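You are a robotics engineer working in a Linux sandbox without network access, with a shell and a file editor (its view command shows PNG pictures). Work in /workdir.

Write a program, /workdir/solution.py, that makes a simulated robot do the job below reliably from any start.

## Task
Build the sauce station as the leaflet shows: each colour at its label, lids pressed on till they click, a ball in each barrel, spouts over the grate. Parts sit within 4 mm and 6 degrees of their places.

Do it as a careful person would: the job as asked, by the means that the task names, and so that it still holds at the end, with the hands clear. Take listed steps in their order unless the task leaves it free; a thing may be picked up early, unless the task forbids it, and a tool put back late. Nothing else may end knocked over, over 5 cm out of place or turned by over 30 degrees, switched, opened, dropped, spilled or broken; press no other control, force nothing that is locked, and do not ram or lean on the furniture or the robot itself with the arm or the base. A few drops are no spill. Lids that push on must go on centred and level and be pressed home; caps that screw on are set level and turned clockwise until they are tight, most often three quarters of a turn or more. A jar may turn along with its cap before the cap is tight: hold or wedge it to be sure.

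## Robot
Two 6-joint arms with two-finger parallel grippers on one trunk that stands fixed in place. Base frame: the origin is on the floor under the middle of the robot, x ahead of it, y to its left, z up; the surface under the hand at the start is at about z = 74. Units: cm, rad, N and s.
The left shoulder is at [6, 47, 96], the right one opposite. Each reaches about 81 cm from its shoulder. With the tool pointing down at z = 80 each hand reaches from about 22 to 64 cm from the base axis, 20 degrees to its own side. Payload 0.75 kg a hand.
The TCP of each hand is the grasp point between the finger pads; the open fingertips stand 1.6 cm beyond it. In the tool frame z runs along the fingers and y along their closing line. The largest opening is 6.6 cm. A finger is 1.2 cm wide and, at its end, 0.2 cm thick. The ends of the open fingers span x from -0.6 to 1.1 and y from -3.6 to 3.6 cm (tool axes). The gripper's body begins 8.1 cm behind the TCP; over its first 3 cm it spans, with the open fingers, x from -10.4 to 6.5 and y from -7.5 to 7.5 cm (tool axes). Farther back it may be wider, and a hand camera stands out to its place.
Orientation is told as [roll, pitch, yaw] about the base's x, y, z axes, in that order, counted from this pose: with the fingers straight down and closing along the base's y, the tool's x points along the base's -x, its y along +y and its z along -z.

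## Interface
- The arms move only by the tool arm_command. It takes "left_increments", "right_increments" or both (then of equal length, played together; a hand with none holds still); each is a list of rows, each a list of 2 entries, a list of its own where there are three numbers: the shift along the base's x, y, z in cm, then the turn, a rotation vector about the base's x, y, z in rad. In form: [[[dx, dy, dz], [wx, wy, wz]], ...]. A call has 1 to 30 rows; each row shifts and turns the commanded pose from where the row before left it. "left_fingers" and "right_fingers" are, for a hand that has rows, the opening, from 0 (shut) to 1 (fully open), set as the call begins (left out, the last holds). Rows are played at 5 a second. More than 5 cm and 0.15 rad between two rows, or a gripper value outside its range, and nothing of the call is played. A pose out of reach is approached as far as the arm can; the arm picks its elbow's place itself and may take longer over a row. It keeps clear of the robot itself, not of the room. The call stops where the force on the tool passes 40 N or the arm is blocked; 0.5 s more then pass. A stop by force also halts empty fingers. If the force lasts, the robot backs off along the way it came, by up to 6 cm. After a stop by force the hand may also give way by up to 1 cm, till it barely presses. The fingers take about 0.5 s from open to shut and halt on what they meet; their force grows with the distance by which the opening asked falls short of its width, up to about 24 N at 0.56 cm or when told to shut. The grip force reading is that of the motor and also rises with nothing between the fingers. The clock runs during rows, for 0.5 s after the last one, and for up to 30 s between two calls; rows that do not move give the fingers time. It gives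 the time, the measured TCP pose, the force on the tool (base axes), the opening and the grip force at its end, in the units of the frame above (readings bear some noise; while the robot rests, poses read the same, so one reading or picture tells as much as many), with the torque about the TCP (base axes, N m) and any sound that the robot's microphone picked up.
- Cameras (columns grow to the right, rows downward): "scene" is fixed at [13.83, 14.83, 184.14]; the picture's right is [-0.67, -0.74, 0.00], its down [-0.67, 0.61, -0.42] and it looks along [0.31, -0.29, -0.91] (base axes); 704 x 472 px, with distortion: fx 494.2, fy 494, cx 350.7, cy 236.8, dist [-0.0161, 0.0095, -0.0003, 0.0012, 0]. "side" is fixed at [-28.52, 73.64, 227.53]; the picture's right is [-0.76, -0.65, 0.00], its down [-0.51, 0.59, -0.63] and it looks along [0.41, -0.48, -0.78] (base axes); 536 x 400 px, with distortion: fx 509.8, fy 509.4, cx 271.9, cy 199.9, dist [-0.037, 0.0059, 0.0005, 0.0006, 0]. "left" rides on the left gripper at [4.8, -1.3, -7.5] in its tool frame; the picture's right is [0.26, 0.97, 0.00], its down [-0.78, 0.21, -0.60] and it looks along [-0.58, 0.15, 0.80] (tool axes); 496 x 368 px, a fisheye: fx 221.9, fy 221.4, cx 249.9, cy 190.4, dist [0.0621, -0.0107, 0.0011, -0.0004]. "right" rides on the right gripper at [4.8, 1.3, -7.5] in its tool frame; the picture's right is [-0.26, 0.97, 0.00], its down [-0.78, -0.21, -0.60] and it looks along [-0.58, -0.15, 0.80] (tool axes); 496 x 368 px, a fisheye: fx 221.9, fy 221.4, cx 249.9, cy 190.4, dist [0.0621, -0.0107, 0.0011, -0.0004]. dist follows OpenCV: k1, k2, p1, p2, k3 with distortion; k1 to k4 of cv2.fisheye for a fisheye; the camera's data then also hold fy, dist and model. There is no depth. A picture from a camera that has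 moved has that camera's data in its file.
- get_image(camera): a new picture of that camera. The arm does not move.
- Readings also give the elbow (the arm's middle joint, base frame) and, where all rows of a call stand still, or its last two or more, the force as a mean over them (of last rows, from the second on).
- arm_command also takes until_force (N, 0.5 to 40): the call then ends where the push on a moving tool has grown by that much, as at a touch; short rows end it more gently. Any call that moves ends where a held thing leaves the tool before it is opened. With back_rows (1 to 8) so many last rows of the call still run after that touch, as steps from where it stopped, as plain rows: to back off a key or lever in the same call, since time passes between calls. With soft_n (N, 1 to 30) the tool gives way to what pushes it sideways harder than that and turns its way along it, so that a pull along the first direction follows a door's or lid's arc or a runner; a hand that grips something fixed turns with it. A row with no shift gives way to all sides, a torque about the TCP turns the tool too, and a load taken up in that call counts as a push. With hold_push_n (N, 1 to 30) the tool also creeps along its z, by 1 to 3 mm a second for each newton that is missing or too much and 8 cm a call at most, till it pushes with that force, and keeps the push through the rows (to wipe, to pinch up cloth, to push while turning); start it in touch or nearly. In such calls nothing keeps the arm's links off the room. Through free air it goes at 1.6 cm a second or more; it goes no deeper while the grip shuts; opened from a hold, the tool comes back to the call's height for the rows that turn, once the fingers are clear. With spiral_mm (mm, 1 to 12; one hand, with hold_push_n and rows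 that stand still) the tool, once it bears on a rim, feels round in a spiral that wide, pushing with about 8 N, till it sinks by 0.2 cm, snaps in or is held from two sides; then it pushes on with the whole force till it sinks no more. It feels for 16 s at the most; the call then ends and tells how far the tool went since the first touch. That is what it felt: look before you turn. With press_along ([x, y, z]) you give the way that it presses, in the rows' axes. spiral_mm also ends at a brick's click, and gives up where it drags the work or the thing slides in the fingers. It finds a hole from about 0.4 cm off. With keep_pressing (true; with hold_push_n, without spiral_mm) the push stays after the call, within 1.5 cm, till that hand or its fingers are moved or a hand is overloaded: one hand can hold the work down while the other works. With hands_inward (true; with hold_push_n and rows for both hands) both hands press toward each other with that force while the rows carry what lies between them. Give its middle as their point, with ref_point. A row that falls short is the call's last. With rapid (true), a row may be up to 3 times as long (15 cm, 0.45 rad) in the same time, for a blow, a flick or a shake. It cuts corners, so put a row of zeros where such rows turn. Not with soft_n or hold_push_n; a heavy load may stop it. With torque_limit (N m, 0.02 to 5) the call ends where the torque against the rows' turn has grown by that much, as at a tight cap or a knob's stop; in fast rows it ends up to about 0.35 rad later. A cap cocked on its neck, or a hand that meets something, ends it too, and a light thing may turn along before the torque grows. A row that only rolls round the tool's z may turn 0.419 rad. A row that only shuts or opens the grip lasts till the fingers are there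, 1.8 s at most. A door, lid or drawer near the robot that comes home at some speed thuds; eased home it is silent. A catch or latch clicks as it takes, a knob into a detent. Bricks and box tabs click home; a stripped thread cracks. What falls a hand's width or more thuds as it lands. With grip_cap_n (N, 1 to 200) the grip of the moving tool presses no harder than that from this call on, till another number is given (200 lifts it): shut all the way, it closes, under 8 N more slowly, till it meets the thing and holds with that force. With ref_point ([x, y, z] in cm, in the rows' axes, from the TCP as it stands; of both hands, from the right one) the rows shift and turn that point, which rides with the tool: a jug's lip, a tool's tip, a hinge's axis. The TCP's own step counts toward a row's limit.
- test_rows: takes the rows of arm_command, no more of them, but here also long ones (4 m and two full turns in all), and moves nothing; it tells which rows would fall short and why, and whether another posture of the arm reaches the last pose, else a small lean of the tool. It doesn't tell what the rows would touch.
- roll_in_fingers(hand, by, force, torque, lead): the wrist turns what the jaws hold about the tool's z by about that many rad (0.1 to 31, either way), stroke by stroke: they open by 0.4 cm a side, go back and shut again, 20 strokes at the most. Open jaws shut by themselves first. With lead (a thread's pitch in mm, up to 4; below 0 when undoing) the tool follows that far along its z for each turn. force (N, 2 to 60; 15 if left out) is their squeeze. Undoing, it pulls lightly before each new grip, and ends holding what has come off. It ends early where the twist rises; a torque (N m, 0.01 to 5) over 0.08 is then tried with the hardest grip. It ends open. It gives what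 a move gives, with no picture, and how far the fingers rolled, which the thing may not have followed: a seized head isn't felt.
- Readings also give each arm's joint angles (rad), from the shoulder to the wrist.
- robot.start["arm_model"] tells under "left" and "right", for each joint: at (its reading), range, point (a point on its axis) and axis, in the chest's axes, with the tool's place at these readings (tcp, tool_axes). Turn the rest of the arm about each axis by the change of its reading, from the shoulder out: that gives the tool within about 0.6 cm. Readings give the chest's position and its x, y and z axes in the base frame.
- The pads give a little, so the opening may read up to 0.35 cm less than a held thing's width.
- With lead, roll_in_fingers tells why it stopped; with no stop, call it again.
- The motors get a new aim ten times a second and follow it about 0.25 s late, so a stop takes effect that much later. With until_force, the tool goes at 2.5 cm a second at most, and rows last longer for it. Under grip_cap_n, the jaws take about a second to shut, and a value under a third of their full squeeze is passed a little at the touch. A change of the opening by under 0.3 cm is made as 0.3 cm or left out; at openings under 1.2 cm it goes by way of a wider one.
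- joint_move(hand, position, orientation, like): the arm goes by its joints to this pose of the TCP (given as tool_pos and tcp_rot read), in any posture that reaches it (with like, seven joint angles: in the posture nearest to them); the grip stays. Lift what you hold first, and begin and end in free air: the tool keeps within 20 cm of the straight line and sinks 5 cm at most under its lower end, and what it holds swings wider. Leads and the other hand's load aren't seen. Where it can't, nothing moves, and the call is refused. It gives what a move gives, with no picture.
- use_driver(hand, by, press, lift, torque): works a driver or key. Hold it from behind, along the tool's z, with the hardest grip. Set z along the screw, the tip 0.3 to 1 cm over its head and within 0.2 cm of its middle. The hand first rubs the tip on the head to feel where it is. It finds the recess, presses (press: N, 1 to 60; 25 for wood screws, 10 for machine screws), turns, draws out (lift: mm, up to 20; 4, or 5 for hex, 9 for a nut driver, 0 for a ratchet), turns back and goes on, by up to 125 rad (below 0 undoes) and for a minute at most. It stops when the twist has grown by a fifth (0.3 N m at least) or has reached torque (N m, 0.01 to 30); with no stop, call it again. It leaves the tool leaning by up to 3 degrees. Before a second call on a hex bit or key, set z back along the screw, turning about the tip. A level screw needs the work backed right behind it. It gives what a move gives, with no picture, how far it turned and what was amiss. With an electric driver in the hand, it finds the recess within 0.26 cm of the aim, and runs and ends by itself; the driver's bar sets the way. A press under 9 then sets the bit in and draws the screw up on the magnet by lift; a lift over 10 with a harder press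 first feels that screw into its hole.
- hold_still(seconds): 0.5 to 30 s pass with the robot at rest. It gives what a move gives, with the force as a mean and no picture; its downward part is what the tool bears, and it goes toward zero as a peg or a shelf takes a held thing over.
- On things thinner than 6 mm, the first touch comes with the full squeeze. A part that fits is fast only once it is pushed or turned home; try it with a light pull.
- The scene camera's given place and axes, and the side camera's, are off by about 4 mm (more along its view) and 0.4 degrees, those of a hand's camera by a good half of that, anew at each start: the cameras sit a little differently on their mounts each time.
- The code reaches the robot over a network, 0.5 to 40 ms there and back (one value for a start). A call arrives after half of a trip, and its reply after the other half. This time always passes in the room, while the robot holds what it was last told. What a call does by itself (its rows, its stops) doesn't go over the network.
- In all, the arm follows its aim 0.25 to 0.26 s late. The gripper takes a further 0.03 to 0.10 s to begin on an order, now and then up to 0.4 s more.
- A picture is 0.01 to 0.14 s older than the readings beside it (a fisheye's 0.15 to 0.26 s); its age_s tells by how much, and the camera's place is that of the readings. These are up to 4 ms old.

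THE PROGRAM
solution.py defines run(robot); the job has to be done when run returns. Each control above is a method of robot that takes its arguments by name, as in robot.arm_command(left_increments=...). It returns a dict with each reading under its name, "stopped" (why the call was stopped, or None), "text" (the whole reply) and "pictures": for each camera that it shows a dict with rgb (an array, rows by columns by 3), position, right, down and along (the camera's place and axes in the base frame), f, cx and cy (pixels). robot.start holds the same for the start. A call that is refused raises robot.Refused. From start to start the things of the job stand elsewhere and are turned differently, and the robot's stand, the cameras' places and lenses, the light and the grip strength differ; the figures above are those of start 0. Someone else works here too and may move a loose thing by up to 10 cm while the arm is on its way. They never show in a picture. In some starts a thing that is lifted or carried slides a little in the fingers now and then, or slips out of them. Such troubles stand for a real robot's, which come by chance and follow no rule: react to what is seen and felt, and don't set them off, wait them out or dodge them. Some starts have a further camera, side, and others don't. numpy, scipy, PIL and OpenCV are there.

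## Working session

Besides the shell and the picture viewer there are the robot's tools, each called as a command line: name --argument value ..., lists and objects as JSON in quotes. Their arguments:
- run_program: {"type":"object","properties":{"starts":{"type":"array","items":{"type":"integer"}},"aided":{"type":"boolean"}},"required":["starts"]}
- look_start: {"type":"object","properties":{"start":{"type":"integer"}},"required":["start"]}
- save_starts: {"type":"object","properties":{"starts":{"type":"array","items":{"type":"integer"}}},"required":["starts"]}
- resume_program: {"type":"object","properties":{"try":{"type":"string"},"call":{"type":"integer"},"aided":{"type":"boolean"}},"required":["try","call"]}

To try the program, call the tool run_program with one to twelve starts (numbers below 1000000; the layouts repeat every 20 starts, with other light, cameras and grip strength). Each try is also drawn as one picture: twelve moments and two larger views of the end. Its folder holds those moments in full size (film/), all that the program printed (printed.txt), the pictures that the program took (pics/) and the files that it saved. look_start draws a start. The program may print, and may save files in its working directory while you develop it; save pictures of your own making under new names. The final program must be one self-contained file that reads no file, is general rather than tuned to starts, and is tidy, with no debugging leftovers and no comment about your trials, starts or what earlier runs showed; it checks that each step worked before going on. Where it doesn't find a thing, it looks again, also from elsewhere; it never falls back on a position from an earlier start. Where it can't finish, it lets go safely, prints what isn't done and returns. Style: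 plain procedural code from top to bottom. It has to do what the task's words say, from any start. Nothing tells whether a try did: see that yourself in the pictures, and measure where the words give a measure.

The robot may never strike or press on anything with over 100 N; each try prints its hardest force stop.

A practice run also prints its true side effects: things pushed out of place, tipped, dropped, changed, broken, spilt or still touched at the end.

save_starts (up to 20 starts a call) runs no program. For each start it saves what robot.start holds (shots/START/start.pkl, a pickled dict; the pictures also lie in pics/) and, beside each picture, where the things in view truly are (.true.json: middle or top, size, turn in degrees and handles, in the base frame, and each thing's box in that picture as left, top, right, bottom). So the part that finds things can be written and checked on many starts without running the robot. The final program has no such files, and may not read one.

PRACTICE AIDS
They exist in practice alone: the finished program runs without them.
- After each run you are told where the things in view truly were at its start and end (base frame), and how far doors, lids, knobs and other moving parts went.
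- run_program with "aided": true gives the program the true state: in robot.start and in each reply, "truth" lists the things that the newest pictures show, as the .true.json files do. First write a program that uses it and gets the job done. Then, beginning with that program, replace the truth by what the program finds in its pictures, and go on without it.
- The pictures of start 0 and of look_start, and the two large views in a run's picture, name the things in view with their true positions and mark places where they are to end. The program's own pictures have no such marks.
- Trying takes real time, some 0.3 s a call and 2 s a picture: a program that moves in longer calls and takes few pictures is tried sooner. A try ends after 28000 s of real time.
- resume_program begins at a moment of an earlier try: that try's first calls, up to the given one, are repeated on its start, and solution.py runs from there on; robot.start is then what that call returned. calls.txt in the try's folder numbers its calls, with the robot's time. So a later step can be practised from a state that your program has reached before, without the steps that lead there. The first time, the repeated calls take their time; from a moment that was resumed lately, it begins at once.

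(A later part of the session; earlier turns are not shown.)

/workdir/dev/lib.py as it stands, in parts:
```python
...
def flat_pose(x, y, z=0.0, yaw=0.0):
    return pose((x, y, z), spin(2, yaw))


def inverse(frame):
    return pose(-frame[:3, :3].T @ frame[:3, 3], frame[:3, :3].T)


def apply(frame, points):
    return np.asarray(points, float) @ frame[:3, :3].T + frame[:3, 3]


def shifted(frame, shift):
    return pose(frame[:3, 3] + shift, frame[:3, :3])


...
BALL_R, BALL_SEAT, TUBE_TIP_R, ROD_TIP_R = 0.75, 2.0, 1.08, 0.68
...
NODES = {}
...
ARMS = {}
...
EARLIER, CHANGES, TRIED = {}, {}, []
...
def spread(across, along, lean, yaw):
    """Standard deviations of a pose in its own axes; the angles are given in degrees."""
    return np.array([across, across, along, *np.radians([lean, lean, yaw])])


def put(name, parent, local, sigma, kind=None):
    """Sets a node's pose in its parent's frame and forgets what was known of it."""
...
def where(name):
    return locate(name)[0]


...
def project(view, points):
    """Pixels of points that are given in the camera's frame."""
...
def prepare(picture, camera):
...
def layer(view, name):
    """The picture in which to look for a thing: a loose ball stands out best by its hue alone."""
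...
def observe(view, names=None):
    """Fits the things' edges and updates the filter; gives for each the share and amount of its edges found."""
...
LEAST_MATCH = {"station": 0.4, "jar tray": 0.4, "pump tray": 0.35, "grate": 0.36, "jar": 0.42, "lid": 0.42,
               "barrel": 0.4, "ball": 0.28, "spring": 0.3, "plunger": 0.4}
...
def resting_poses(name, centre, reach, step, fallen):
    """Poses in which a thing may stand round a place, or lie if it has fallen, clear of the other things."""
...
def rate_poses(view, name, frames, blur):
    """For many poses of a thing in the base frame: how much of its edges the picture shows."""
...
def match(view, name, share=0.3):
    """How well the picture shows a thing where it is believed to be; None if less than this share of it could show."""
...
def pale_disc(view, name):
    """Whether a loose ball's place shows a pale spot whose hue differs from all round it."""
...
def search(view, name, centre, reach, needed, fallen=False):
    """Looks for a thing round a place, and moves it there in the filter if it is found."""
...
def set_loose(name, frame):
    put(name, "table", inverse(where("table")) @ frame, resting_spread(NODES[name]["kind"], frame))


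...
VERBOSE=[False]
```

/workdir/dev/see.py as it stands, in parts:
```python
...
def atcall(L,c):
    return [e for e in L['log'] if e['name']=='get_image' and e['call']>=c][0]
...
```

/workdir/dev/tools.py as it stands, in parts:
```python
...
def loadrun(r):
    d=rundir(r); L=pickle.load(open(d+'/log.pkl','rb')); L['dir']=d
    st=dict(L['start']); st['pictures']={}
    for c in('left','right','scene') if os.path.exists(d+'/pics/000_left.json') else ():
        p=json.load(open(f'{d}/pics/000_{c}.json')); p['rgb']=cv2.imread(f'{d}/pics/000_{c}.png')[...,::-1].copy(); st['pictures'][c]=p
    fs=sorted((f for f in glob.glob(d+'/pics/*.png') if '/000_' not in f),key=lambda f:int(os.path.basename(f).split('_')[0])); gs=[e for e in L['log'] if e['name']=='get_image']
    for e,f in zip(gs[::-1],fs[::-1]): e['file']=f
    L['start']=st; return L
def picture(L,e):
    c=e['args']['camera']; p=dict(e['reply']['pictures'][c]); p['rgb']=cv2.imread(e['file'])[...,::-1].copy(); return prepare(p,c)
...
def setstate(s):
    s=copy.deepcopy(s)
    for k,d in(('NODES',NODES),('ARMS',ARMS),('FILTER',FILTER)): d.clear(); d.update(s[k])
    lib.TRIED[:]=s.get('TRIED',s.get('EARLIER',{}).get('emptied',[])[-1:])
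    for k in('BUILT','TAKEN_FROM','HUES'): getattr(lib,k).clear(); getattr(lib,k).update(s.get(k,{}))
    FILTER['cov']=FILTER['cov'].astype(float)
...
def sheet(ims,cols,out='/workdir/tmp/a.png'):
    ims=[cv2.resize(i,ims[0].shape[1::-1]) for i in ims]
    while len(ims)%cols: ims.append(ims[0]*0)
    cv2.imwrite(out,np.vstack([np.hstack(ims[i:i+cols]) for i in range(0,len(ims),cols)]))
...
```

```bash
cd /workdir && cat src/d_vision.py
```

```text
# ---------------------------------------------------------------- seeing

def project(view, points):
    """Pixels of points that are given in the camera's frame."""
    x, y, z, k = points[..., 0], points[..., 1], points[..., 2], view["dist"]
    if view["model"] == "fisheye":
        r = np.sqrt(x * x + y * y) + 1e-9
        angle = np.arctan2(r, z)
        square = angle * angle
        scale = angle * (1 + square * (k[0] + square * (k[1] + square * (k[2] + square * k[3])))) / r
        u, v = x * scale, y * scale
    else:
        x, y = x / z, y / z
        square = x * x + y * y
        scale = 1 + square * (k[0] + square * (k[1] + square * k[4]))
        u = x * scale + 2 * k[2] * x * y + k[3] * (square + 2 * x * x)
        v = y * scale + 2 * k[3] * x * y + k[2] * (square + 2 * y * y)
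    return np.stack([view["f"] * u + view["cx"], view["fy"] * v + view["cy"]], -1)


def sample(image, pixels, mode=cv2.INTER_LINEAR):
    return cv2.remap(image, np.asarray(pixels, np.float32), None, mode)


def with_edges(view, image):
    """The view with this smoothed picture, its noise and a map of its edges' directions."""
    grid = np.dstack(np.meshgrid(np.arange(image.shape[1]), np.arange(image.shape[0]))).astype(np.float32)
    gx, gy = cv2.Sobel(image, -1, 1, 0, scale=0.125), cv2.Sobel(image, -1, 0, 1, scale=0.125)
    doubled = np.dstack([(gx * gx - gy * gy).sum(2), (2 * gx * gy).sum(2)])
    strength = np.sqrt(np.hypot(doubled[..., 0], doubled[..., 1])) + 1e-6
    angle = np.arctan2(doubled[..., 1], doubled[..., 0]) / 2
    across = np.dstack([np.cos(angle), np.sin(angle)])
    crest = (strength >= sample(strength, grid + across)) & (strength > sample(strength, grid - across))
    view = dict(view, image=image, maps={}, noise=max(0.7, float(np.percentile(strength[view["usable"] > 0], 40))))
    view["edges"] = doubled * (crest * view["kept"] * trust(view, strength) / strength ** 2)[..., None].astype(np.float32)
    return view


def prepare(picture, camera):
    rgb = picture["rgb"].astype(np.float32) + 8
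    usable = np.zeros(rgb.shape[:2], np.uint8)
    usable[4:-4, 4:-4] = 1
    if picture["model"] == "fisheye":
        rows, columns = np.indices(usable.shape)
        usable[np.hypot(columns - picture["cx"], rows - picture["cy"]) > 1.1 * picture["f"]] = 0
    view = dict(picture, camera=camera + " camera", dist=[float(k) for k in picture["dist"]], usable=usable, kept=usable)
    return with_edges(view, cv2.GaussianBlur(16 * np.sqrt(rgb), (0, 0), 0.7))


def layer(view, name):
    """The picture in which to look for a thing: a loose ball stands out best by its hue alone."""
    if NODES[name]["kind"] != "ball" or NODES[name]["parent"] in HANDS:
        return view
    if "hues" not in view:
        logs = np.log(cv2.GaussianBlur(view["rgb"].astype(np.float32) + 8, (0, 0), 1.0))
        view["hues"] = with_edges(view, 400 * (logs - logs.mean(2, keepdims=True)))
    return view["hues"]


def trust(view, strength):
    excess = np.maximum(strength - 2 * view["noise"], 0)
    return excess / (excess + 3)


def outline(kind, eye):
    """Points and tangents of a shape's edges as seen from a point, all in the shape's frame."""
    edges = SHAPES[kind]["edges"]
    points, tangents, radius = edges[:, :3], edges[:, 3:6], edges[:, 6:]
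    if kind == "ball":
        middle = points.mean(0)
        facing = Rotation.align_vectors([eye - middle], [(0, 0, 1)])[0].as_matrix()
        return middle + (points - middle) @ facing.T, tangents @ facing.T
    axis, sight = unit(tangents), eye - points
    sight = sight - axis * (sight * axis).sum(1, keepdims=True)
    lead = np.minimum(radius / (np.linalg.norm(sight, axis=1, keepdims=True) + 1e-9), 0.99)
    return points + radius * (lead * unit(sight) + np.sqrt(1 - lead ** 2) * np.cross(axis, unit(sight))), tangents


def behind(kind, points, eye, margin):
    """Which points a shape's solids hide from the eye, all in the shape's frame."""
    ray = eye - points
    ray[abs(ray) < 1e-9] = 1e-9
    hidden = np.zeros(len(points), bool)
    for low, high in SHAPES[kind]["boxes"]:
        a, b = (low - margin - points) / ray, (high + margin - points) / ray
        hidden |= np.minimum(np.maximum(a, b).min(1), 1) > np.maximum(np.minimum(a, b).max(1), 0)
    for x, y, r, low, high in SHAPES[kind]["cylinders"]:
        a, b = (low - margin - points[:, 2]) / ray[:, 2], (high + margin - points[:, 2]) / ray[:, 2]
        off = points[:, :2] - (x, y)
        square, cross = (ray[:, :2] ** 2).sum(1), (off * ray[:, :2]).sum(1)
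        root = np.sqrt(np.maximum(cross ** 2 - square * ((off ** 2).sum(1) - (r + margin) ** 2), 0))
        hidden |= (np.minimum(np.minimum(np.maximum(a, b), (root - cross) / square), 1)
                   > np.maximum(np.maximum(np.minimum(a, b), -(root + cross) / square), 0))
    for x, y, r, z in SHAPES[kind]["mouths"]:
        exits = points[:, :2] + ray[:, :2] * ((z - points[:, 2]) / ray[:, 2])[:, None]
        hidden &= (np.hypot(*(points[:, :2] - (x, y)).T) > r) | (np.hypot(*(exits - (x, y)).T) > r) | (eye[2] < z)
    return hidden


def robot_balls(hand, joints=None, width=None):
    """One arm and its gripper as balls in the base frame."""
    joints = (ARMS[hand]["joints"] if joints is None else joints) + NODES[hand + " joints"]["pose"]
    balls = hand_balls(hand, ARMS[hand]["width"] if width is None else width)
    tool = forward(hand, joints)[0] @ NODES[hand]["pose"]
    return np.r_[np.c_[apply(tool, balls[:, :3]), balls[:, 3]], arm_balls(hand, joints)]


def things():
    return [name for name, node in NODES.items() if node["kind"] and name not in HANDS and not node["lost"]]


def unblocked(eye, points, owners, balls):
    """Which points of the base frame neither these balls nor the other things hide from an eye."""
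    reach = np.linalg.norm(points - eye, axis=1, keepdims=True)
    along = (points - eye) / reach @ (balls[:, :3] - eye).T
    hit = (((balls[:, :3] - eye) ** 2).sum(1) - along ** 2 < (balls[:, 3] + 0.12) ** 2) & (along < reach) & (along > 0)
    seen = ~hit.any(1) | np.isin(owners, HANDS)
    for name in things():
        test = np.nonzero(seen & (owners != name))[0]
        into = inverse(where(name))
        seen[test] = ~behind(NODES[name]["kind"], apply(into, points[test]), apply(into, eye), -0.02)
    return seen


def in_sight(view, points, owners):
    """Which points of the base frame show in the picture."""
    camera = where(view["camera"])
    local = apply(inverse(camera), points)
    seen = local[:, 2] > 0.3 * np.linalg.norm(local, axis=1)
    if seen.any():
        seen[seen] = sample(view["usable"], project(view, local[seen])[None], cv2.INTER_NEAREST)[0] > 0
    balls = np.vstack([robot_balls(hand) for hand in HANDS])
    balls = balls[apply(inverse(camera), balls[:, :3])[:, 2] > balls[:, 3]]
    seen[seen] = unblocked(camera[:3, 3], points[seen], owners[seen], balls)
    return seen


def own_outline(name, eye):
    """A thing's edges that it does not hide itself, from an eye in its frame: points, tangents, groups."""
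    kind = NODES[name]["kind"]
    points, tangents = outline(kind, eye)
    keep = np.ones(len(points), bool) if kind in ("ball", "spring") else ~behind(kind, points, eye, -0.03)
    return points[keep], tangents[keep], SHAPES[kind]["group"][keep]


def visible_edges(view, names):
    """For each thing that shows, its visible edges in its own frame."""
    eye, frames = where(view["camera"])[:3, 3], {name: where(name) for name in names}
    found = {name: own_outline(name, apply(inverse(frames[name]), eye)) for name in names}
    owners = np.repeat(names, [len(found[name][0]) for name in names])
    seen = in_sight(view, np.vstack([apply(frames[name], found[name][0]) for name in names]), owners)
    return {name: [part[seen[owners == name]] for part in found[name]] for name in names if seen[owners == name].sum() >= 6}


def rate(view, points, tangents, frames, blur):
    """For many poses in the camera's frame: how much of these edges the picture shows, from -1 to 1."""
    if blur not in view["maps"]:
        view["maps"][blur] = np.clip(cv2.GaussianBlur(view["edges"], (0, 0), blur) * blur * 2.5, -1, 1)
    points, tangents, scores = points.astype(np.float32), tangents.astype(np.float32), []
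    for part in np.array_split(frames.astype(np.float32), 1 + len(frames) * len(points) // 40000):
        turns = part[:, :3, :3].transpose(0, 2, 1)
        places = points @ turns + part[:, None, :3, 3]
        pixels = project(view, places)
        stride = project(view, places + tangents @ turns) - pixels
        du, dv, edges = stride[..., 0], stride[..., 1], sample(view["maps"][blur], pixels)
        length = np.sqrt(du * du + dv * dv) + 1e-6
        weight = np.minimum(length, 4)
        agreement = (edges[..., 0] * (dv * dv - du * du) - edges[..., 1] * 2 * du * dv) / length ** 2
        scores.append((weight * np.maximum(agreement, -0.2)).sum(1) / weight.sum(1))
    return np.concatenate(scores)


def best_step(view, points, tangents, frame, cov, blurs):
    """The step of a pose, drawn with this covariance, that best lays the edges on the picture's."""
    keep = RANDOM.permutation(len(points))[:260]
    values, vectors = np.linalg.eigh(cov)
    root = vectors * np.sqrt(np.maximum(values, 0))
    draws = RANDOM.normal(size=(900, 6)) * 1.2
    draws[0] = 0
    for blur in blurs:
        scores = rate(view, points[keep], tangents[keep], frame @ nudges(draws @ root.T), blur) - 0.003 * (draws ** 2).sum(1)
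        best = draws[np.argsort(-scores)[:30]]
        picks = RANDOM.integers(30, size=(2, 420))
        scatter = 0.6 * RANDOM.normal(size=(420, 30)) @ (best - best.mean(0)) / np.sqrt(30)
        draws = np.r_[best, best[np.minimum(*picks)] + scatter]
    return root @ best[:4].mean(0)


def relative(view, name):
    """A thing's pose in the camera's frame, and the matrix from the filter's errors to steps of that pose."""
    (camera, camera_twist), (frame, twist) = locate(view["camera"]), locate(name)
    twist, back = twist - camera_twist, frame[:3, :3].T
    return inverse(camera) @ frame, np.r_[back @ (twist[:3] + np.cross(twist[3:].T, frame[:3, 3]).T), back @ twist[3:]]


def edge_rows(view, frame, points, tangents):
    """Pixels, normals and weights of edge points, and how a step of the pose moves them across the edge."""
    places = apply(frame, points)
    pixels = project(view, places)
    slopes = np.stack([(project(view, places + 1e-3 * axis) - pixels) * 1e3 for axis in frame[:3, :3].T], -1)
    stride = np.einsum("nij,nj->ni", slopes, tangents)
    normals = unit(stride[:, ::-1] * (1, -1))
    across = np.einsum("ni,nij->nj", normals, slopes)
    return pixels, normals, np.minimum(np.linalg.norm(stride, axis=1) / 4, 1), np.c_[across, np.cross(points, across)]


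def edge_offsets(view, pixels, normals, sigma):
    """How far along its normal the likeliest edge lies from each pixel, and the trust in that edge."""
    offsets = np.arange(-2.5 * sigma - 1.5, 2.5 * sigma + 1.6, 0.5)
    spots = pixels[:, None] + offsets[:, None] * normals[:, None]
    left, middle, right = (sample(view["image"], spots + side * (normals[:, None, ::-1] * (1, -1))) for side in (-1.3, 0, 1.3))
    profile = (left + middle + right) / 3
    slope = np.linalg.norm(profile[:, 2:] - profile[:, :-2], axis=2)
    askew = np.linalg.norm(left - right, axis=2)[:, 2:-2] / 2.6
    before, peak, after = slope[:, :-2], slope[:, 1:-1], slope[:, 2:]
    worth = (peak >= before) * (peak > after) * trust(view, 1.3 * peak) * (askew < 0.6 * peak + 0.5)
    pick = (np.arange(len(pixels)), (worth * np.exp(-0.5 * (offsets[2:-2] / (1.5 * sigma)) ** 2)).argmax(1))
    fine = 0.25 * (before - after)[pick] / np.minimum((before - 2 * peak + after)[pick], -1e-6)
    return offsets[2:-2][pick[1]] + np.clip(fine, -0.25, 0.25), worth[pick]


def evidence(view, frame, edges, sigma):
    """What a thing's edges tell of its pose: information matrix and vector, share found, amount in view."""
    points, tangents, groups = edges
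    pixels, normals, weights, rows = edge_rows(view, frame, points, tangents)
    offsets, worth = edge_offsets(view, pixels, normals, sigma)
    found = (weights * (worth > 0.1) * (abs(offsets) < 1.1)).sum() / weights.sum()
    sure = weights * worth / (1 + (offsets / (1.5 * sigma)) ** 2) ** 2 / (0.5 ** 2 + sigma ** 2)
    both = np.c_[rows, offsets]
    gram = both.T @ (sure[:, None] * both)
    for group in np.unique(groups):
        member = groups == group
        common, bias = sure[member] @ both[member], 0.2 ** 2 + (0.02 * np.linalg.norm(rows[member, :3], axis=1).mean()) ** 2
        gram -= np.outer(common, common) / (sure[member].sum() + 1 / bias)
    return gram[:6, :6], gram[:6, 6], found, weights.sum()


def pixel_doubt(view, frame, edges, cov):
    rows = edge_rows(view, frame, *edges[:2])[3]
    return np.sqrt(((rows @ cov) * rows).sum(1).mean())


def blurs_for(doubt):
    return (6, 4, 4, 2.5, 2.5, 1.5, 1.5) if doubt > 8 else (2.5, 2.5, 1.5, 1.5) if doubt > 3.5 else (1.5, 1.5, 1)


def observe(view, names=None):
    """Fits the things' edges and updates the filter; gives for each the share and amount of its edges found."""
    names, own = list(names or things()), NODES[view["camera"]]["parent"]
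    if own and ARMS[own]["width"] > FULL_WIDTH - 0.06 and not carried(own):
        names.append(own)
    cov, total = FILTER["cov"], np.zeros(len(FILTER["cov"]))
    seen = visible_edges(view, names)
    standing = [name for name in seen if not any(rides_on(name, hand) for hand in HANDS)]

    # Coarse search: first for the camera against all that stands, then for each thing that is still in doubt.
    rough = cov
    leader = sorted(standing, key=lambda name: -len(seen[name][0]))[:1]
    stacks = [(name, [rider for rider in seen if rides_on(rider, name)]) for name in seen]
    for name, together in [(name, standing) for name in leader] + stacks:
        frame, link = relative(view, name)
        local_cov = link @ rough @ link.T
        doubt = pixel_doubt(view, frame, seen[name], local_cov)
        if doubt > 1.5:
            moves = [inverse(frame) @ relative(view, member)[0] for member in together]
            points = np.vstack([apply(move, seen[member][0]) for move, member in zip(moves, together)])
            tangents = np.vstack([seen[member][1] @ move[:3, :3].T for move, member in zip(moves, together)])
            step = best_step(layer(view, name), points, tangents, frame, local_cov, blurs_for(doubt))
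            rows = edge_rows(view, frame, points, tangents)[3]
            firm = rows.T @ rows / len(rows) * 8
            gain = rough @ link.T @ np.linalg.solve(np.eye(6) + firm @ local_cov, firm)
            if together is not standing and rate(layer(view, name), points, tangents, frame @ nudges(step[None]), 1.5)[0] < 0.2:
                continue
            rough, total = rough - gain @ link @ rough, total + gain @ step
            correct(gain @ step)
            if doubt > 4:
                seen.update(visible_edges(view, names))

    # Fine fit of all together; a thing whose edges are mostly missing has no say.
    report = {}
    for sigma in (2.0, 1.3, 0.9, 0.7, 0.7):
        if sigma == 0.9:
            seen = visible_edges(view, names)
        info, drive = np.zeros_like(cov), np.zeros(len(cov))
        for name, edges in seen.items():
            frame, link = relative(view, name)
            matrix, vector, found, amount = evidence(layer(view, name), frame, edges, sigma)
            report[name] = (found, amount)
            if sigma > 1 or found > 0.35:
                info, drive = info + link.T @ matrix @ link, drive + link.T @ vector
        after = np.linalg.solve(np.eye(len(cov)) + cov @ info, cov)
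        step = after @ (drive + info @ total) - total
        correct(step)
        total = total + step
    FILTER["cov"] = (after + after.T) / 2
    return report


def carried(hand):
    return [name for name in things() if rides_on(name, hand)]


def in_hand():
    return carried("left") + carried("right")
```

```bash
cd /workdir && python build.py && cat dev/tools.py | head -60; grep -n "def show" -A32 src/g_plan.py; grep -n "def viewpoint" -A32 src/g_plan.py; grep -n "def overview" -A14 src/*.py
```

```text
import sys,pickle,json,glob,copy,time,os
sys.path.insert(0,'/workdir/dev')
import numpy as np, cv2
import lib
from lib import *
np.set_printoptions(precision=2,suppress=True,linewidth=220)
def rundir(r):
    return r if os.path.isdir(str(r)) else sorted(glob.glob(f'/workdir/runs/*_start{r}'))[-1]
def loadrun(r):
    d=rundir(r); L=pickle.load(open(d+'/log.pkl','rb')); L['dir']=d
    st=dict(L['start']); st['pictures']={}
    for c in('left','right','scene') if os.path.exists(d+'/pics/000_left.json') else ():
        p=json.load(open(f'{d}/pics/000_{c}.json')); p['rgb']=cv2.imread(f'{d}/pics/000_{c}.png')[...,::-1].copy(); st['pictures'][c]=p
    fs=sorted((f for f in glob.glob(d+'/pics/*.png') if '/000_' not in f),key=lambda f:int(os.path.basename(f).split('_')[0])); gs=[e for e in L['log'] if e['name']=='get_image']
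    for e,f in zip(gs[::-1],fs[::-1]): e['file']=f
    L['start']=st; return L
def picture(L,e):
    c=e['args']['camera']; p=dict(e['reply']['pictures'][c]); p['rgb']=cv2.imread(e['file'])[...,::-1].copy(); return prepare(p,c)
def getstate(): return copy.deepcopy(dict(NODES=NODES,ARMS=ARMS,FILTER=FILTER))
def setstate(s):
    s=copy.deepcopy(s)
    for k,d in(('NODES',NODES),('ARMS',ARMS),('FILTER',FILTER)): d.clear(); d.update(s[k])
    lib.TRIED[:]=s.get('TRIED',s.get('EARLIER',{}).get('emptied',[])[-1:])
    for k in('BUILT','TAKEN_FROM','HUES'): getattr(lib,k).clear(); getattr(lib,k).update(s.get(k,{}))
    FILTER['cov']=FILTER['cov'].astype(float)
def draw(view,names=None,s=2,crop=None,text=''):
    im=cv2.resize((255*(view['rgb'][...,::-1]/255.)**.7).astype(np.uint8),None,fx=s,fy=s,interpolation=cv2.INTER_CUBIC)
    own=NODES[view['camera']]['parent']; names=list(names or things())+([own] if own and ARMS[own]['width']>6.54 and not carried(own) else [])
    for n,e in visible_edges(view,names).items():
        px,nr,w,_=edge_rows(view,relative(view,n)[0],*e[:2]); off,wo=edge_offsets(view,px,nr,.7)
        for u,o,k in zip(px,off,wo): cv2.circle(im,tuple(np.round(((u+.5)*s-.5)*16).astype(int)),13,(0,255,0) if k>.1 and abs(o)<1.1 else (255,0,255),-1,cv2.LINE_AA,4)
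    if crop is not None:
        c=(project(view,apply(inverse(where(view['camera'])),crop[0]))*s).astype(int); h=crop[1]; im=cv2.copyMakeBorder(im,2000,2000,2000,2000,0)[2000+c[1]-h:2000+c[1]+h,2000+c[0]-h:2000+c[0]+h]
    im=(im[::-1,::-1] if own else im).copy(); cv2.putText(im,text,(4,16),0,.55,(0,255,255),1); return im
def sheet(ims,cols,out='/workdir/tmp/a.png'):
    ims=[cv2.resize(i,ims[0].shape[1::-1]) for i in ims]
    while len(ims)%cols: ims.append(ims[0]*0)
    cv2.imwrite(out,np.vstack([np.hstack(ims[i:i+cols]) for i in range(0,len(ims),cols)]))
def from_truth(T,sg=0.03):
    g=lambda n:sorted([t for t in T if n in t['name']],key=lambda t:-t['centre'][1])
    t=g('station')[0]; put('station','table',flat_pose(*t['centre'][:2],0,np.radians(t['yaw'])),spread(sg,0,0,.3),'station')
    for kind,n in(('jar tray','ball'),('pump tray','barrel')):
        b=np.array([t['centre'] for t in g(n)]); v=b[2]-b[0]
        if n=='barrel' and np.linalg.norm(b[0]+b[2]-2*b[1])>.5: b[2]=2*b[1]-b[0]; v=b[2]-b[0]
        put(kind,'table',flat_pose(*b.mean(0)[:2],0,np.arctan2(v[1],v[0])),spread(sg,0,0,.3),kind)
    def add(name,kind,tray,c,z,yaw,s): put(name,tray,inverse(where(tray))@flat_pose(c[0],c[1],z,np.radians(yaw)),s,kind)
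    for i in range(3):
        add(f'jar {i}','jar','jar tray',g('jar')[i]['centre'],74.4,0,spread(.05,0,0,0))
        add(f'ball {i}','ball','jar tray',g('ball')[i]['centre'],75.22-lib.BALL_R,0,spread(.05,.05,0,0))
        put(f'lid {i}','jar tray',flat_pose((i-1)*8.4,9.5,.4),spread(1,0,0,0),'lid')
        add(f'barrel {i}','barrel','pump tray',g('barrel')[i]['centre'],74.4,0,spread(.08,0,1,0))
        add(f'spring {i}','spring','pump tray',g('spring')[i]['centre'],74.4,g('spring')[i]['yaw'],spread(.05,0,0,1))
        t=g('plunger')[i]; put(f'plunger {i}','pump tray',flat_pose((i-1)*6.6,13.7,.4),spread(.15,.05,2,3),'plunger')
    put('grate','pump tray',flat_pose(13.9,3,.4,np.pi/2),spread(.6,0,0,2),'grate')
def replay(L,each=None,truth=True):
    begin(L['start']); first=True
    for e in L['log']:
        if e['name']!='get_image':
            old={h:ARMS[h]['joints'] for h in HANDS}; take_readings(e['reply'])
            for h in HANDS:
192:def show(robot, hand, points, down, distance, azimuth=None, partner=None):
193-    """Takes a picture of these points from a good place; None if there is none."""
194-    joints = viewpoint(hand, points, down, distance, azimuth, partner)
195-    if joints is None:
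196-        note("no viewpoint", hand)  #dev
197-        return None
198-    travel(robot, hand, joints, FULL_WIDTH)
199-    return look(robot, hand)
200-
201-
202-def overhead(hand, point):
203-    """The posture that has the hand's camera straight over a point and a free sight of it; None if there is none."""
204-    mount, options = NODES[hand + " camera"]["pose"], []
205-    balls = hand_balls(hand, FULL_WIDTH)
206-    ahead = balls[balls[:, 2] > mount[2, 3] + 1]
207-    for tilt, roll, height in product(1.2 * TILTS, np.radians(np.arange(-150, 151, 15)), (11, 14)):
208-        turn = tool_turn(bearing(hand, point), tilt) @ spin(2, roll)
209-        joints = joints_for(hand, pose(point + (0, 0, height) - turn @ mount[:3, 3], turn))
210-        askew = np.pi - lean_of(turn @ mount[:3, :3])
211-        free_sight = (np.hypot(*turn[:2] @ (ahead[:, :3] - mount[:3, 3]).T) > ahead[:, 3] + 0.7).all()
212-        if joints is not None and askew < 0.68 and free_sight:
213-            options.append((strain(joints) + 3 * askew ** 2 + 0.2 * roll ** 2 + 0.2 * height, joints))
214-    gaps = least(clearances(hand, [joints for _, joints in options], FULL_WIDTH)) if options else []
215-    return min((option for option, gap in zip(options, gaps) if gap > 1.2), key=lambda option: option[0], default=(0, None))[1]
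216-
217-
218-def overview(robot):
219-    """A picture of the scene camera with both hands out of the way."""
220-    for hand in HANDS:
221-        travel(robot, hand, home(hand))
222-    return photograph(robot, "scene")
167:def viewpoint(hand, points, down, distance, azimuth=None, partner=None):
168-    """The posture that best shows these points, from about so steeply, so far and in this direction."""
169-    target, options = points.mean(0), []
170-    azimuth = bearing(hand, target) if azimuth is None else azimuth
171-    for aside, steeper, farther in product(np.radians(np.arange(-60, 61, 15)), (-0.17, 0, 0.17, 0.35), (0, 4, 8, 14, 22)):
172-        way = bearing(hand, target) + aside
173-        tool = eye_pose(hand, target, way, down + steeper, distance + farther)
174-        joints = joints_for(hand, tool)
175-        if joints is not None:
176-            options.append((strain(joints) + 1.5 * wrap(way - azimuth) ** 2 + 8 * steeper ** 2 + 0.15 * farther, joints, tool))
177-    if not options:
178-        return None
179-    options.sort(key=lambda option: option[0])
180-    partner = (partner or []) + [ARMS[OTHER[hand]]["joints"]]
181-    gaps = least(clearances(hand, [joints for _, joints, _ in options], FULL_WIDTH, partner))
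182-    screen, best = robot_balls(OTHER[hand], partner[0]), (np.inf, None)
183-    for (cost, joints, tool), gap in zip(options, gaps):
184-        cost += 0.5 * max(3 - gap, 0) ** 2
185-        if gap > 1.2 and cost < best[0]:
186-            eye = apply(tool, NODES[hand + " camera"]["pose"][:3, 3])
187-            cost += 6 * (~unblocked(eye, points, np.full(len(points), ""), screen)).mean()
188-            best = min(best, (cost, joints), key=lambda pair: pair[0])
189-    return best[1]
190-
191-
192-def show(robot, hand, points, down, distance, azimuth=None, partner=None):
193-    """Takes a picture of these points from a good place; None if there is none."""
194-    joints = viewpoint(hand, points, down, distance, azimuth, partner)
195-    if joints is None:
196-        note("no viewpoint", hand)  #dev
197-        return None
198-    travel(robot, hand, joints, FULL_WIDTH)
199-    return look(robot, hand)
src/g_plan.py:218:def overview(robot):
src/g_plan.py-219-    """A picture of the scene camera with both hands out of the way."""
src/g_plan.py-220-    for hand in HANDS:
src/g_plan.py-221-        travel(robot, hand, home(hand))
src/g_plan.py-222-    return photograph(robot, "scene")
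```

run_program --starts '[339]'

```text
start 339: the program ran to its end; ended at 1616 s after 905 calls; force stops 0; side effects: none; picture: runs/036_start339/film.png
truly, at the start (base frame, cm): sauce station middle [55.5, -3.9, 77.3], turned -44.0 degrees; brown sauce jar middle [58.8, 17.5, 79.4], turned -90.0 degrees; pump barrel middle [47.7, -25.0, 80.4], turned -87.0 degrees; valve ball middle [39.8, 33.2, 75.2], turned -90.0 degrees; pump spring middle [40.2, -25.9, 76.6], turned -87.0 degrees; brown plunger middle [59.0, -37.6, 79.1], turned -87.0 degrees; yellow sauce jar middle [58.8, 34.9, 79.4], turned -90.0 degrees; pump barrel middle [48.0, -31.6, 80.4], turned -87.0 degrees; valve ball middle [39.8, 26.2, 75.2], turned -90.0 degrees; pump spring middle [40.6, -32.3, 76.6], turned -87.0 degrees; yellow plunger middle [58.3, -24.4, 79.1], turned -87.0 degrees; red sauce jar middle [58.8, 26.2, 79.4], turned -90.0 degrees; pump barrel middle [48.4, -38.2, 80.4], turned -87.0 degrees; valve ball middle [39.8, 19.2, 75.2], turned -90.0 degrees; pump spring middle [40.9, -38.6, 76.6], turned -87.0 degrees; red plunger middle [58.6, -31.0, 79.1], turned -87.0 degrees
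truly, at the end (base frame, cm): sauce station middle [41.2, -2.1, 77.3], turned -86.0 degrees; brown sauce jar middle [43.8, 6.8, 80.2], turned -108.0 degrees; pump barrel middle [43.8, 6.9, 82.4], turned -97.0 degrees; valve ball middle [44.5, -1.8, 78.4], turned -114.0 degrees; pump spring middle [43.9, 7.0, 88.9], turned -108.0 degrees; brown plunger middle [40.8, 6.7, 88.4], turned -85.0 degrees; yellow sauce jar middle [44.4, -1.8, 80.2], turned -135.0 degrees; pump barrel middle [45.0, -10.4, 82.4], turned -64.0 degrees; valve ball middle [45.0, -10.5, 78.4], turned -115.0 degrees; pump spring middle [44.5, -1.8, 88.9], turned -90.0 degrees; yellow plunger middle [41.5, -2.0, 88.4], turned -86.0 degrees; red sauce jar middle [45.0, -10.4, 80.2], turned -75.0 degrees; pump barrel middle [44.5, -1.8, 82.4], turned -47.0 degrees; valve ball middle [43.7, 6.9, 78.4], turned -115.0 degrees; pump spring middle [45.0, -10.4, 88.9], turned -60.0 degrees; red plunger middle [41.9, -10.6, 88.4], turned -86.0 degrees
mishap 176 jar 0 the jar is not where it was
mishap 223 jar 2 the jar is not where it was
mishap 769 plunger 2 the plunger does not sit right
The sauce station is built.
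calls 905 real 779 cpu 137
```

```bash
cd /workdir && grep -nE "ball" runs/036_start339/notes.txt | cut -c1-170 | head -50; echo; echo all runs:; grep -cE "missing ball" runs/*/notes.txt | grep -v ":0" | wc -l; ls runs/*/notes.txt | wc -l; grep -E "(missing|search|MISHAP) ball" runs/0{1[5-9],[23]?}_*/notes.txt | cut -c1-170 | tail -60
```

```text
5:[8] missing ball 2 0.22
7:[8] search ball 2 left camera [0.23 0.   0.   0.  ] [41.1  19.37 74.43]
8:[10] missing ball 2 0.12
9:[10] search ball 2 left camera [0.34 0.   0.   0.  ] [40.56 19.2  74.43]
179:[384] missing ball 2 0.23
180:[384] search ball 2 left camera [0.44 0.   0.   0.  ] [39.49 19.69 74.23]
248:[542] plan ball 1 left 1.39 0. 2
249:[545] before ball 1 0.51
250:[547] before ball 1 0.42
253:[549] grip ball 1.34
254:[551] lifted ball 1 0.72 1.34
255:[551] place ball 1 2 2.88 0.
260:[572] plan ball 0 left 1.43 0. 1
261:[576] before ball 0 0.53
262:[578] before ball 0 0.49
265:[583] grip ball 1.34
266:[585] lifted ball 0 0.62 1.34
267:[585] place ball 0 1 2.27 0.
272:[604] plan ball 2 left 1.45 0. 0
273:[608] before ball 2 0.32
274:[610] before ball 2 0.28
277:[612] grip ball 1.34
278:[614] lifted ball 2 0.61 1.34
279:[614] place ball 2 0 2.09 0.

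all runs:
29
101
runs/020_start163/notes.txt:[1498] search ball 0 right camera [0 0 0] [33.5  46.71 74.13]
runs/020_start163/notes.txt:[1501] missing ball 0 -0.25
runs/020_start163/notes.txt:[1501] search ball 0 left camera [0. 0. 0.] [36.76 40.22 74.54]
runs/020_start163/notes.txt:[1501] search ball 0 left camera [0. 0. 0. 0.] [41.12 40.49 74.52]
runs/020_start163/notes.txt:[1501] MISHAP ball 0 the ball cannot be found
runs/020_start166/notes.txt:[565] MISHAP ball 0 DROPPED
runs/020_start166/notes.txt:[583] missing ball 0 -0.12
runs/020_start166/notes.txt:[583] search ball 0 left camera [0. 0. 0. 0.] [40.18 28.04 74.23]
runs/020_start166/notes.txt:[583] search ball 0 left camera [0.61 0.   0.   0.  ] [55.95 27.53 74.24]
runs/021_start174/notes.txt:[311] missing ball 0 0.
runs/021_start174/notes.txt:[311] missing ball 1 -0.
runs/021_start174/notes.txt:[311] missing ball 2 0.03
runs/021_start174/notes.txt:[311] search ball 0 left camera [0. 0. 0. 0.] [39.27 28.93 74.3 ]
runs/021_start174/notes.txt:[311] search ball 1 left camera [ 0.66  0.    0.   -0.  ] [35.6  19.23 74.33]
runs/021_start174/notes.txt:[311] search ball 2 left camera [0. 0. 0. 0.] [42.1 16.8 74.3]
runs/021_start174/notes.txt:[319] missing ball 0 0.17
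runs/021_start174/notes.txt:[319] missing ball 2 0.11
runs/021_start174/notes.txt:[319] search ball 0 left camera [0.7  0.62 0.   0.  ] [35.26 33.29 74.33]
runs/021_start174/notes.txt:[319] search ball 2 left camera [0.62 0.   0.   0.  ] [35.28 26.3  74.29]
runs/021_start177/notes.txt:[463] missing ball 1 0.16
runs/021_start177/notes.txt:[463] missing ball 2 0.1
runs/021_start177/notes.txt:[463] search ball 1 left camera [0.65 0.63 0.   0.  ] [35.43 26.85 74.44]
runs/021_start177/notes.txt:[463] search ball 2 left camera [0.63 0.   0.   0.  ] [35.21 19.85 74.43]
runs/022_start160/notes.txt:[571] MISHAP ball 0 the ball does not go in
runs/022_start168/notes.txt:[475] missing ball 0 -0.02
runs/022_start168/notes.txt:[475] missing ball 1 -0.03
runs/022_start168/notes.txt:[475] missing ball 2 -0.05
runs/022_start168/notes.txt:[475] search ball 0 left camera [0.57 0.52 0.   0.  ] [34.46 32.19 74.35]
runs/022_start168/notes.txt:[475] search ball 1 left camera [0.57 0.   0.   0.  ] [34.58 25.23 74.3 ]
runs/022_start168/notes.txt:[475] search ball 2 left camera [0.36 0.   0.   0.  ] [23.58 18.92 73.88]
runs/022_start168/notes.txt:[557] search ball 2 left camera [0.49 0.44 0.   0.  ] [34.67 18.26 74.29]
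runs/022_start173/notes.txt:[543] MISHAP ball 2 the ball is not where it was
runs/022_start173/notes.txt:[553] search ball 2 left camera [0.59 0.54 0.   0.  ] [31.31  8.55 74.4 ]
runs/023_start205/notes.txt:[189] missing ball 0 0.16
runs/023_start205/notes.txt:[189] missing ball 1 0.15
runs/023_start205/notes.txt:[189] search ball 0 left camera [0.45 0.44 0.   0.  ] [47.67 33.53 74.46]
runs/023_start205/notes.txt:[189] search ball 1 left camera [0.49 0.   0.   0.  ] [47.81 26.52 74.46]
runs/023_start212/notes.txt:[490] missing ball 0 0.04
runs/023_start212/notes.txt:[490] missing ball 1 0.01
runs/023_start212/notes.txt:[490] missing ball 2 -0.03
runs/023_start212/notes.txt:[490] search ball 0 left camera [ 0.69  0.68 -0.    0.  ] [38.53 33.72 74.21]
runs/023_start212/notes.txt:[490] search ball 1 left camera [0.7  0.68 0.   0.  ] [38.75 26.71 74.27]
runs/023_start212/notes.txt:[490] search ball 2 left camera [0.67 0.   0.   0.  ] [39.   19.72 74.25]
runs/023_start212/notes.txt:[588] MISHAP ball 0 the ball does not go in
runs/023_start214/notes.txt:[458] MISHAP ball 2 the ball is not where it was
runs/023_start214/notes.txt:[467] search ball 2 left camera [0.65 0.65 0.41 0.21] [35.23 19.41 74.46]
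runs/023_start217/notes.txt:[464] MISHAP ball 1 the ball is not where it was
runs/023_start217/notes.txt:[472] search ball 1 left camera [0.54 0.51 0.   0.  ] [35.26 26.69 74.38]
runs/024_start223/notes.txt:[8] missing ball 2 0.25
runs/024_start223/notes.txt:[8] search ball 2 left camera [0. 0. 0. 0.] [42.33 18.87 74.4 ]
runs/024_start223/notes.txt:[10] missing ball 2 0.21
runs/024_start223/notes.txt:[10] search ball 2 left camera [0.12 0.   0.   0.  ] [47.4  17.62 74.48]
runs/028_start219/notes.txt:[507] missing ball 1 0.15
runs/028_start219/notes.txt:[507] search ball 1 left camera [0.64 0.   0.   0.  ] [38.76 26.74 74.39]
runs/036_start339/notes.txt:[8] missing ball 2 0.22
runs/036_start339/notes.txt:[8] search ball 2 left camera [0.23 0.   0.   0.  ] [41.1  19.37 74.43]
runs/036_start339/notes.txt:[10] missing ball 2 0.12
runs/036_start339/notes.txt:[10] search ball 2 left camera [0.34 0.   0.   0.  ] [40.56 19.2  74.43]
runs/036_start339/notes.txt:[384] missing ball 2 0.23
runs/036_start339/notes.txt:[384] search ball 2 left camera [0.44 0.   0.   0.  ] [39.49 19.69 74.23]
```

```bash
cd /workdir && cat > dev/t10.py <<'E'
from tools import *
from see import atcall
L=loadrun(sys.argv[1]); ims=[]
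for it in sys.argv[2:]:
    c,n=it.split(':'); n='ball '+n; e=atcall(L,int(c)); setstate(e['state']); v=picture(L,e); observe(v)
    loc=apply(inverse(where(v['camera'])),apply(where(n),(0,0,BALL_R))); cpx=project(v,loc); h=v['f']*4/np.linalg.norm(loc); size=260
    s=size/2/h; M=np.array([[s,0,size/2-s*cpx[0]],[0,s,size/2-s*cpx[1]]])
    a=cv2.warpAffine(v['rgb'][...,::-1],M,(size,size),flags=cv2.INTER_CUBIC)
    hv=layer(v,n); b=cv2.warpAffine(np.clip(128+hv['image'][...,::-1],0,255).astype(np.uint8),M,(size,size),flags=cv2.INTER_CUBIC)
    ed=np.clip(255*np.linalg.norm(hv['edges'],axis=2),0,255).astype(np.uint8); d=cv2.cvtColor(cv2.warpAffine(ed,M,(size,size),flags=cv2.INTER_NEAREST),cv2.COLOR_GRAY2BGR)
    cv2.putText(a,f"{e['call']} {n} {match(v,n) or 0:.2f} {pale_disc(v,n)}",(4,16),0,.5,(0,255,255),1); cv2.putText(d,f"noise {hv['noise']:.1f}",(4,16),0,.5,(0,255,255),1)
    ims.append(np.vstack([a,b,d]))
sheet(ims,len(ims))
E
./py dev/t10.py runs/036_start339 8:2 10:2 384:2 545:1 576:0 608:2 610:2
```

```text
(no output)
```

View /workdir/tmp/a.png

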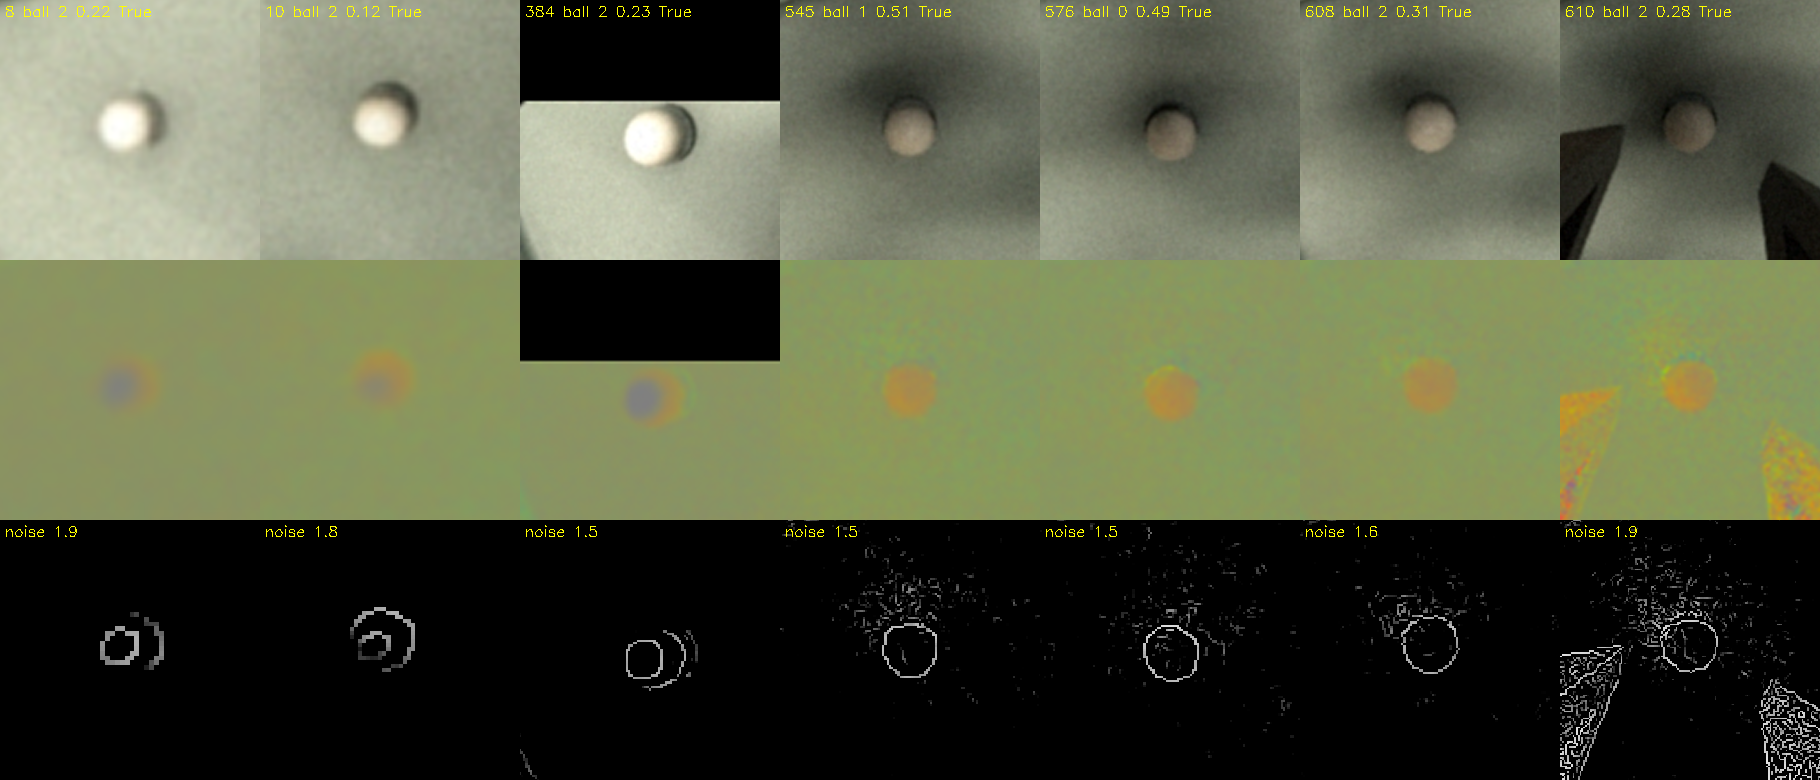

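```bash
cd /workdir && cat > dev/t11.py <<'E'
from tools import *
from see import atcall
lib.VERBOSE[0]=True
L=loadrun('runs/036_start339'); e=atcall(L,608); setstate(e['state'])
L0=[x for x in L['log'] if x['name']=='get_image' and x['args']['camera']=='scene' and x['call']<608][-1]
ARMS.update(copy.deepcopy(L0['state']['ARMS']))
p=dict(L0['reply']['pictures']['scene']); p['rgb']=cv2.imread('runs/035_start339/pics/653_scene.png')[...,::-1].copy(); v=prepare(p,'scene')
put('station','table',inverse(where('table'))@flat_pose(41.4,-2.6,where('table')[2,3],np.radians(-89)),spread(.1,0,0,.3))
n='ball 2'; print('true', where(n)[:3,3], match(v,n), pale_disc(v,n))
true=where(n).copy()
set_loose(n,shifted(true,(0,7,0))); NODES[n]['sure']=False
for i in range(5):
    t=time.time(); search(v,n,where('station')[:3,3],45,LEAST_MATCH['ball']-.1,fallen=True); NODES[n]['sure']=False; lib.TRIED.append(where(n)); print(where(n)[:3,3],match(v,n),round(time.time()-t,1))
fr=resting_poses(n,where('station')[:3,3],45,max(.45,4/(v['f']/np.linalg.norm(where(v['camera'])[:3,3]-where('station')[:3,3]))),True)
sc=rate_poses(v,n,fr,2.5); d=np.linalg.norm(fr[:,:2,3]-true[:2,3],axis=1); print('scan score near true',sc[d<1.2].max(),'rank',(sc>sc[d<1.2].max()).sum(),'best',sc.max())
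hv=layer(v,n); b=np.clip(128+hv['image'][...,::-1],0,255).astype(np.uint8); ed=cv2.cvtColor(np.clip(255*np.linalg.norm(hv['edges'],axis=2),0,255).astype(np.uint8),cv2.COLOR_GRAY2BGR)
c=lambda im: cv2.resize(im[100:460,150:450],None,fx=2,fy=2,interpolation=cv2.INTER_CUBIC)
cv2.imwrite('tmp/a.png',np.hstack([c(p['rgb'][...,::-1]),c(b),c(ed)]))
E
./py dev/t11.py
```

```text
true [39.42 19.72 74.31] 0.30930644273757935 False
search ball 2 scene camera [0.12 0.   0.   0.  ] [44.03 -8.63 80.42]
[39.42 26.72 74.31] 0.0 0.5
search ball 2 scene camera [0.12 0.   0.   0.  ] [47.75 -4.64 80.42]
[39.42 26.72 74.31] 0.0 0.5
search ball 2 scene camera [0.12 0.   0.   0.  ] [44.01 -8.63 80.45]
[39.42 26.72 74.31] 0.0 0.5
search ball 2 scene camera [0.11 0.   0.   0.  ] [43.99 -8.63 80.45]
[39.42 26.72 74.31] 0.0 0.5
search ball 2 scene camera [0.12 0.   0.   0.  ] [44.03 -8.64 80.39]
[39.42 26.72 74.31] 0.0 0.6
scan score near true 0.13461089134216309 rank 193 best 0.30087369680404663
```

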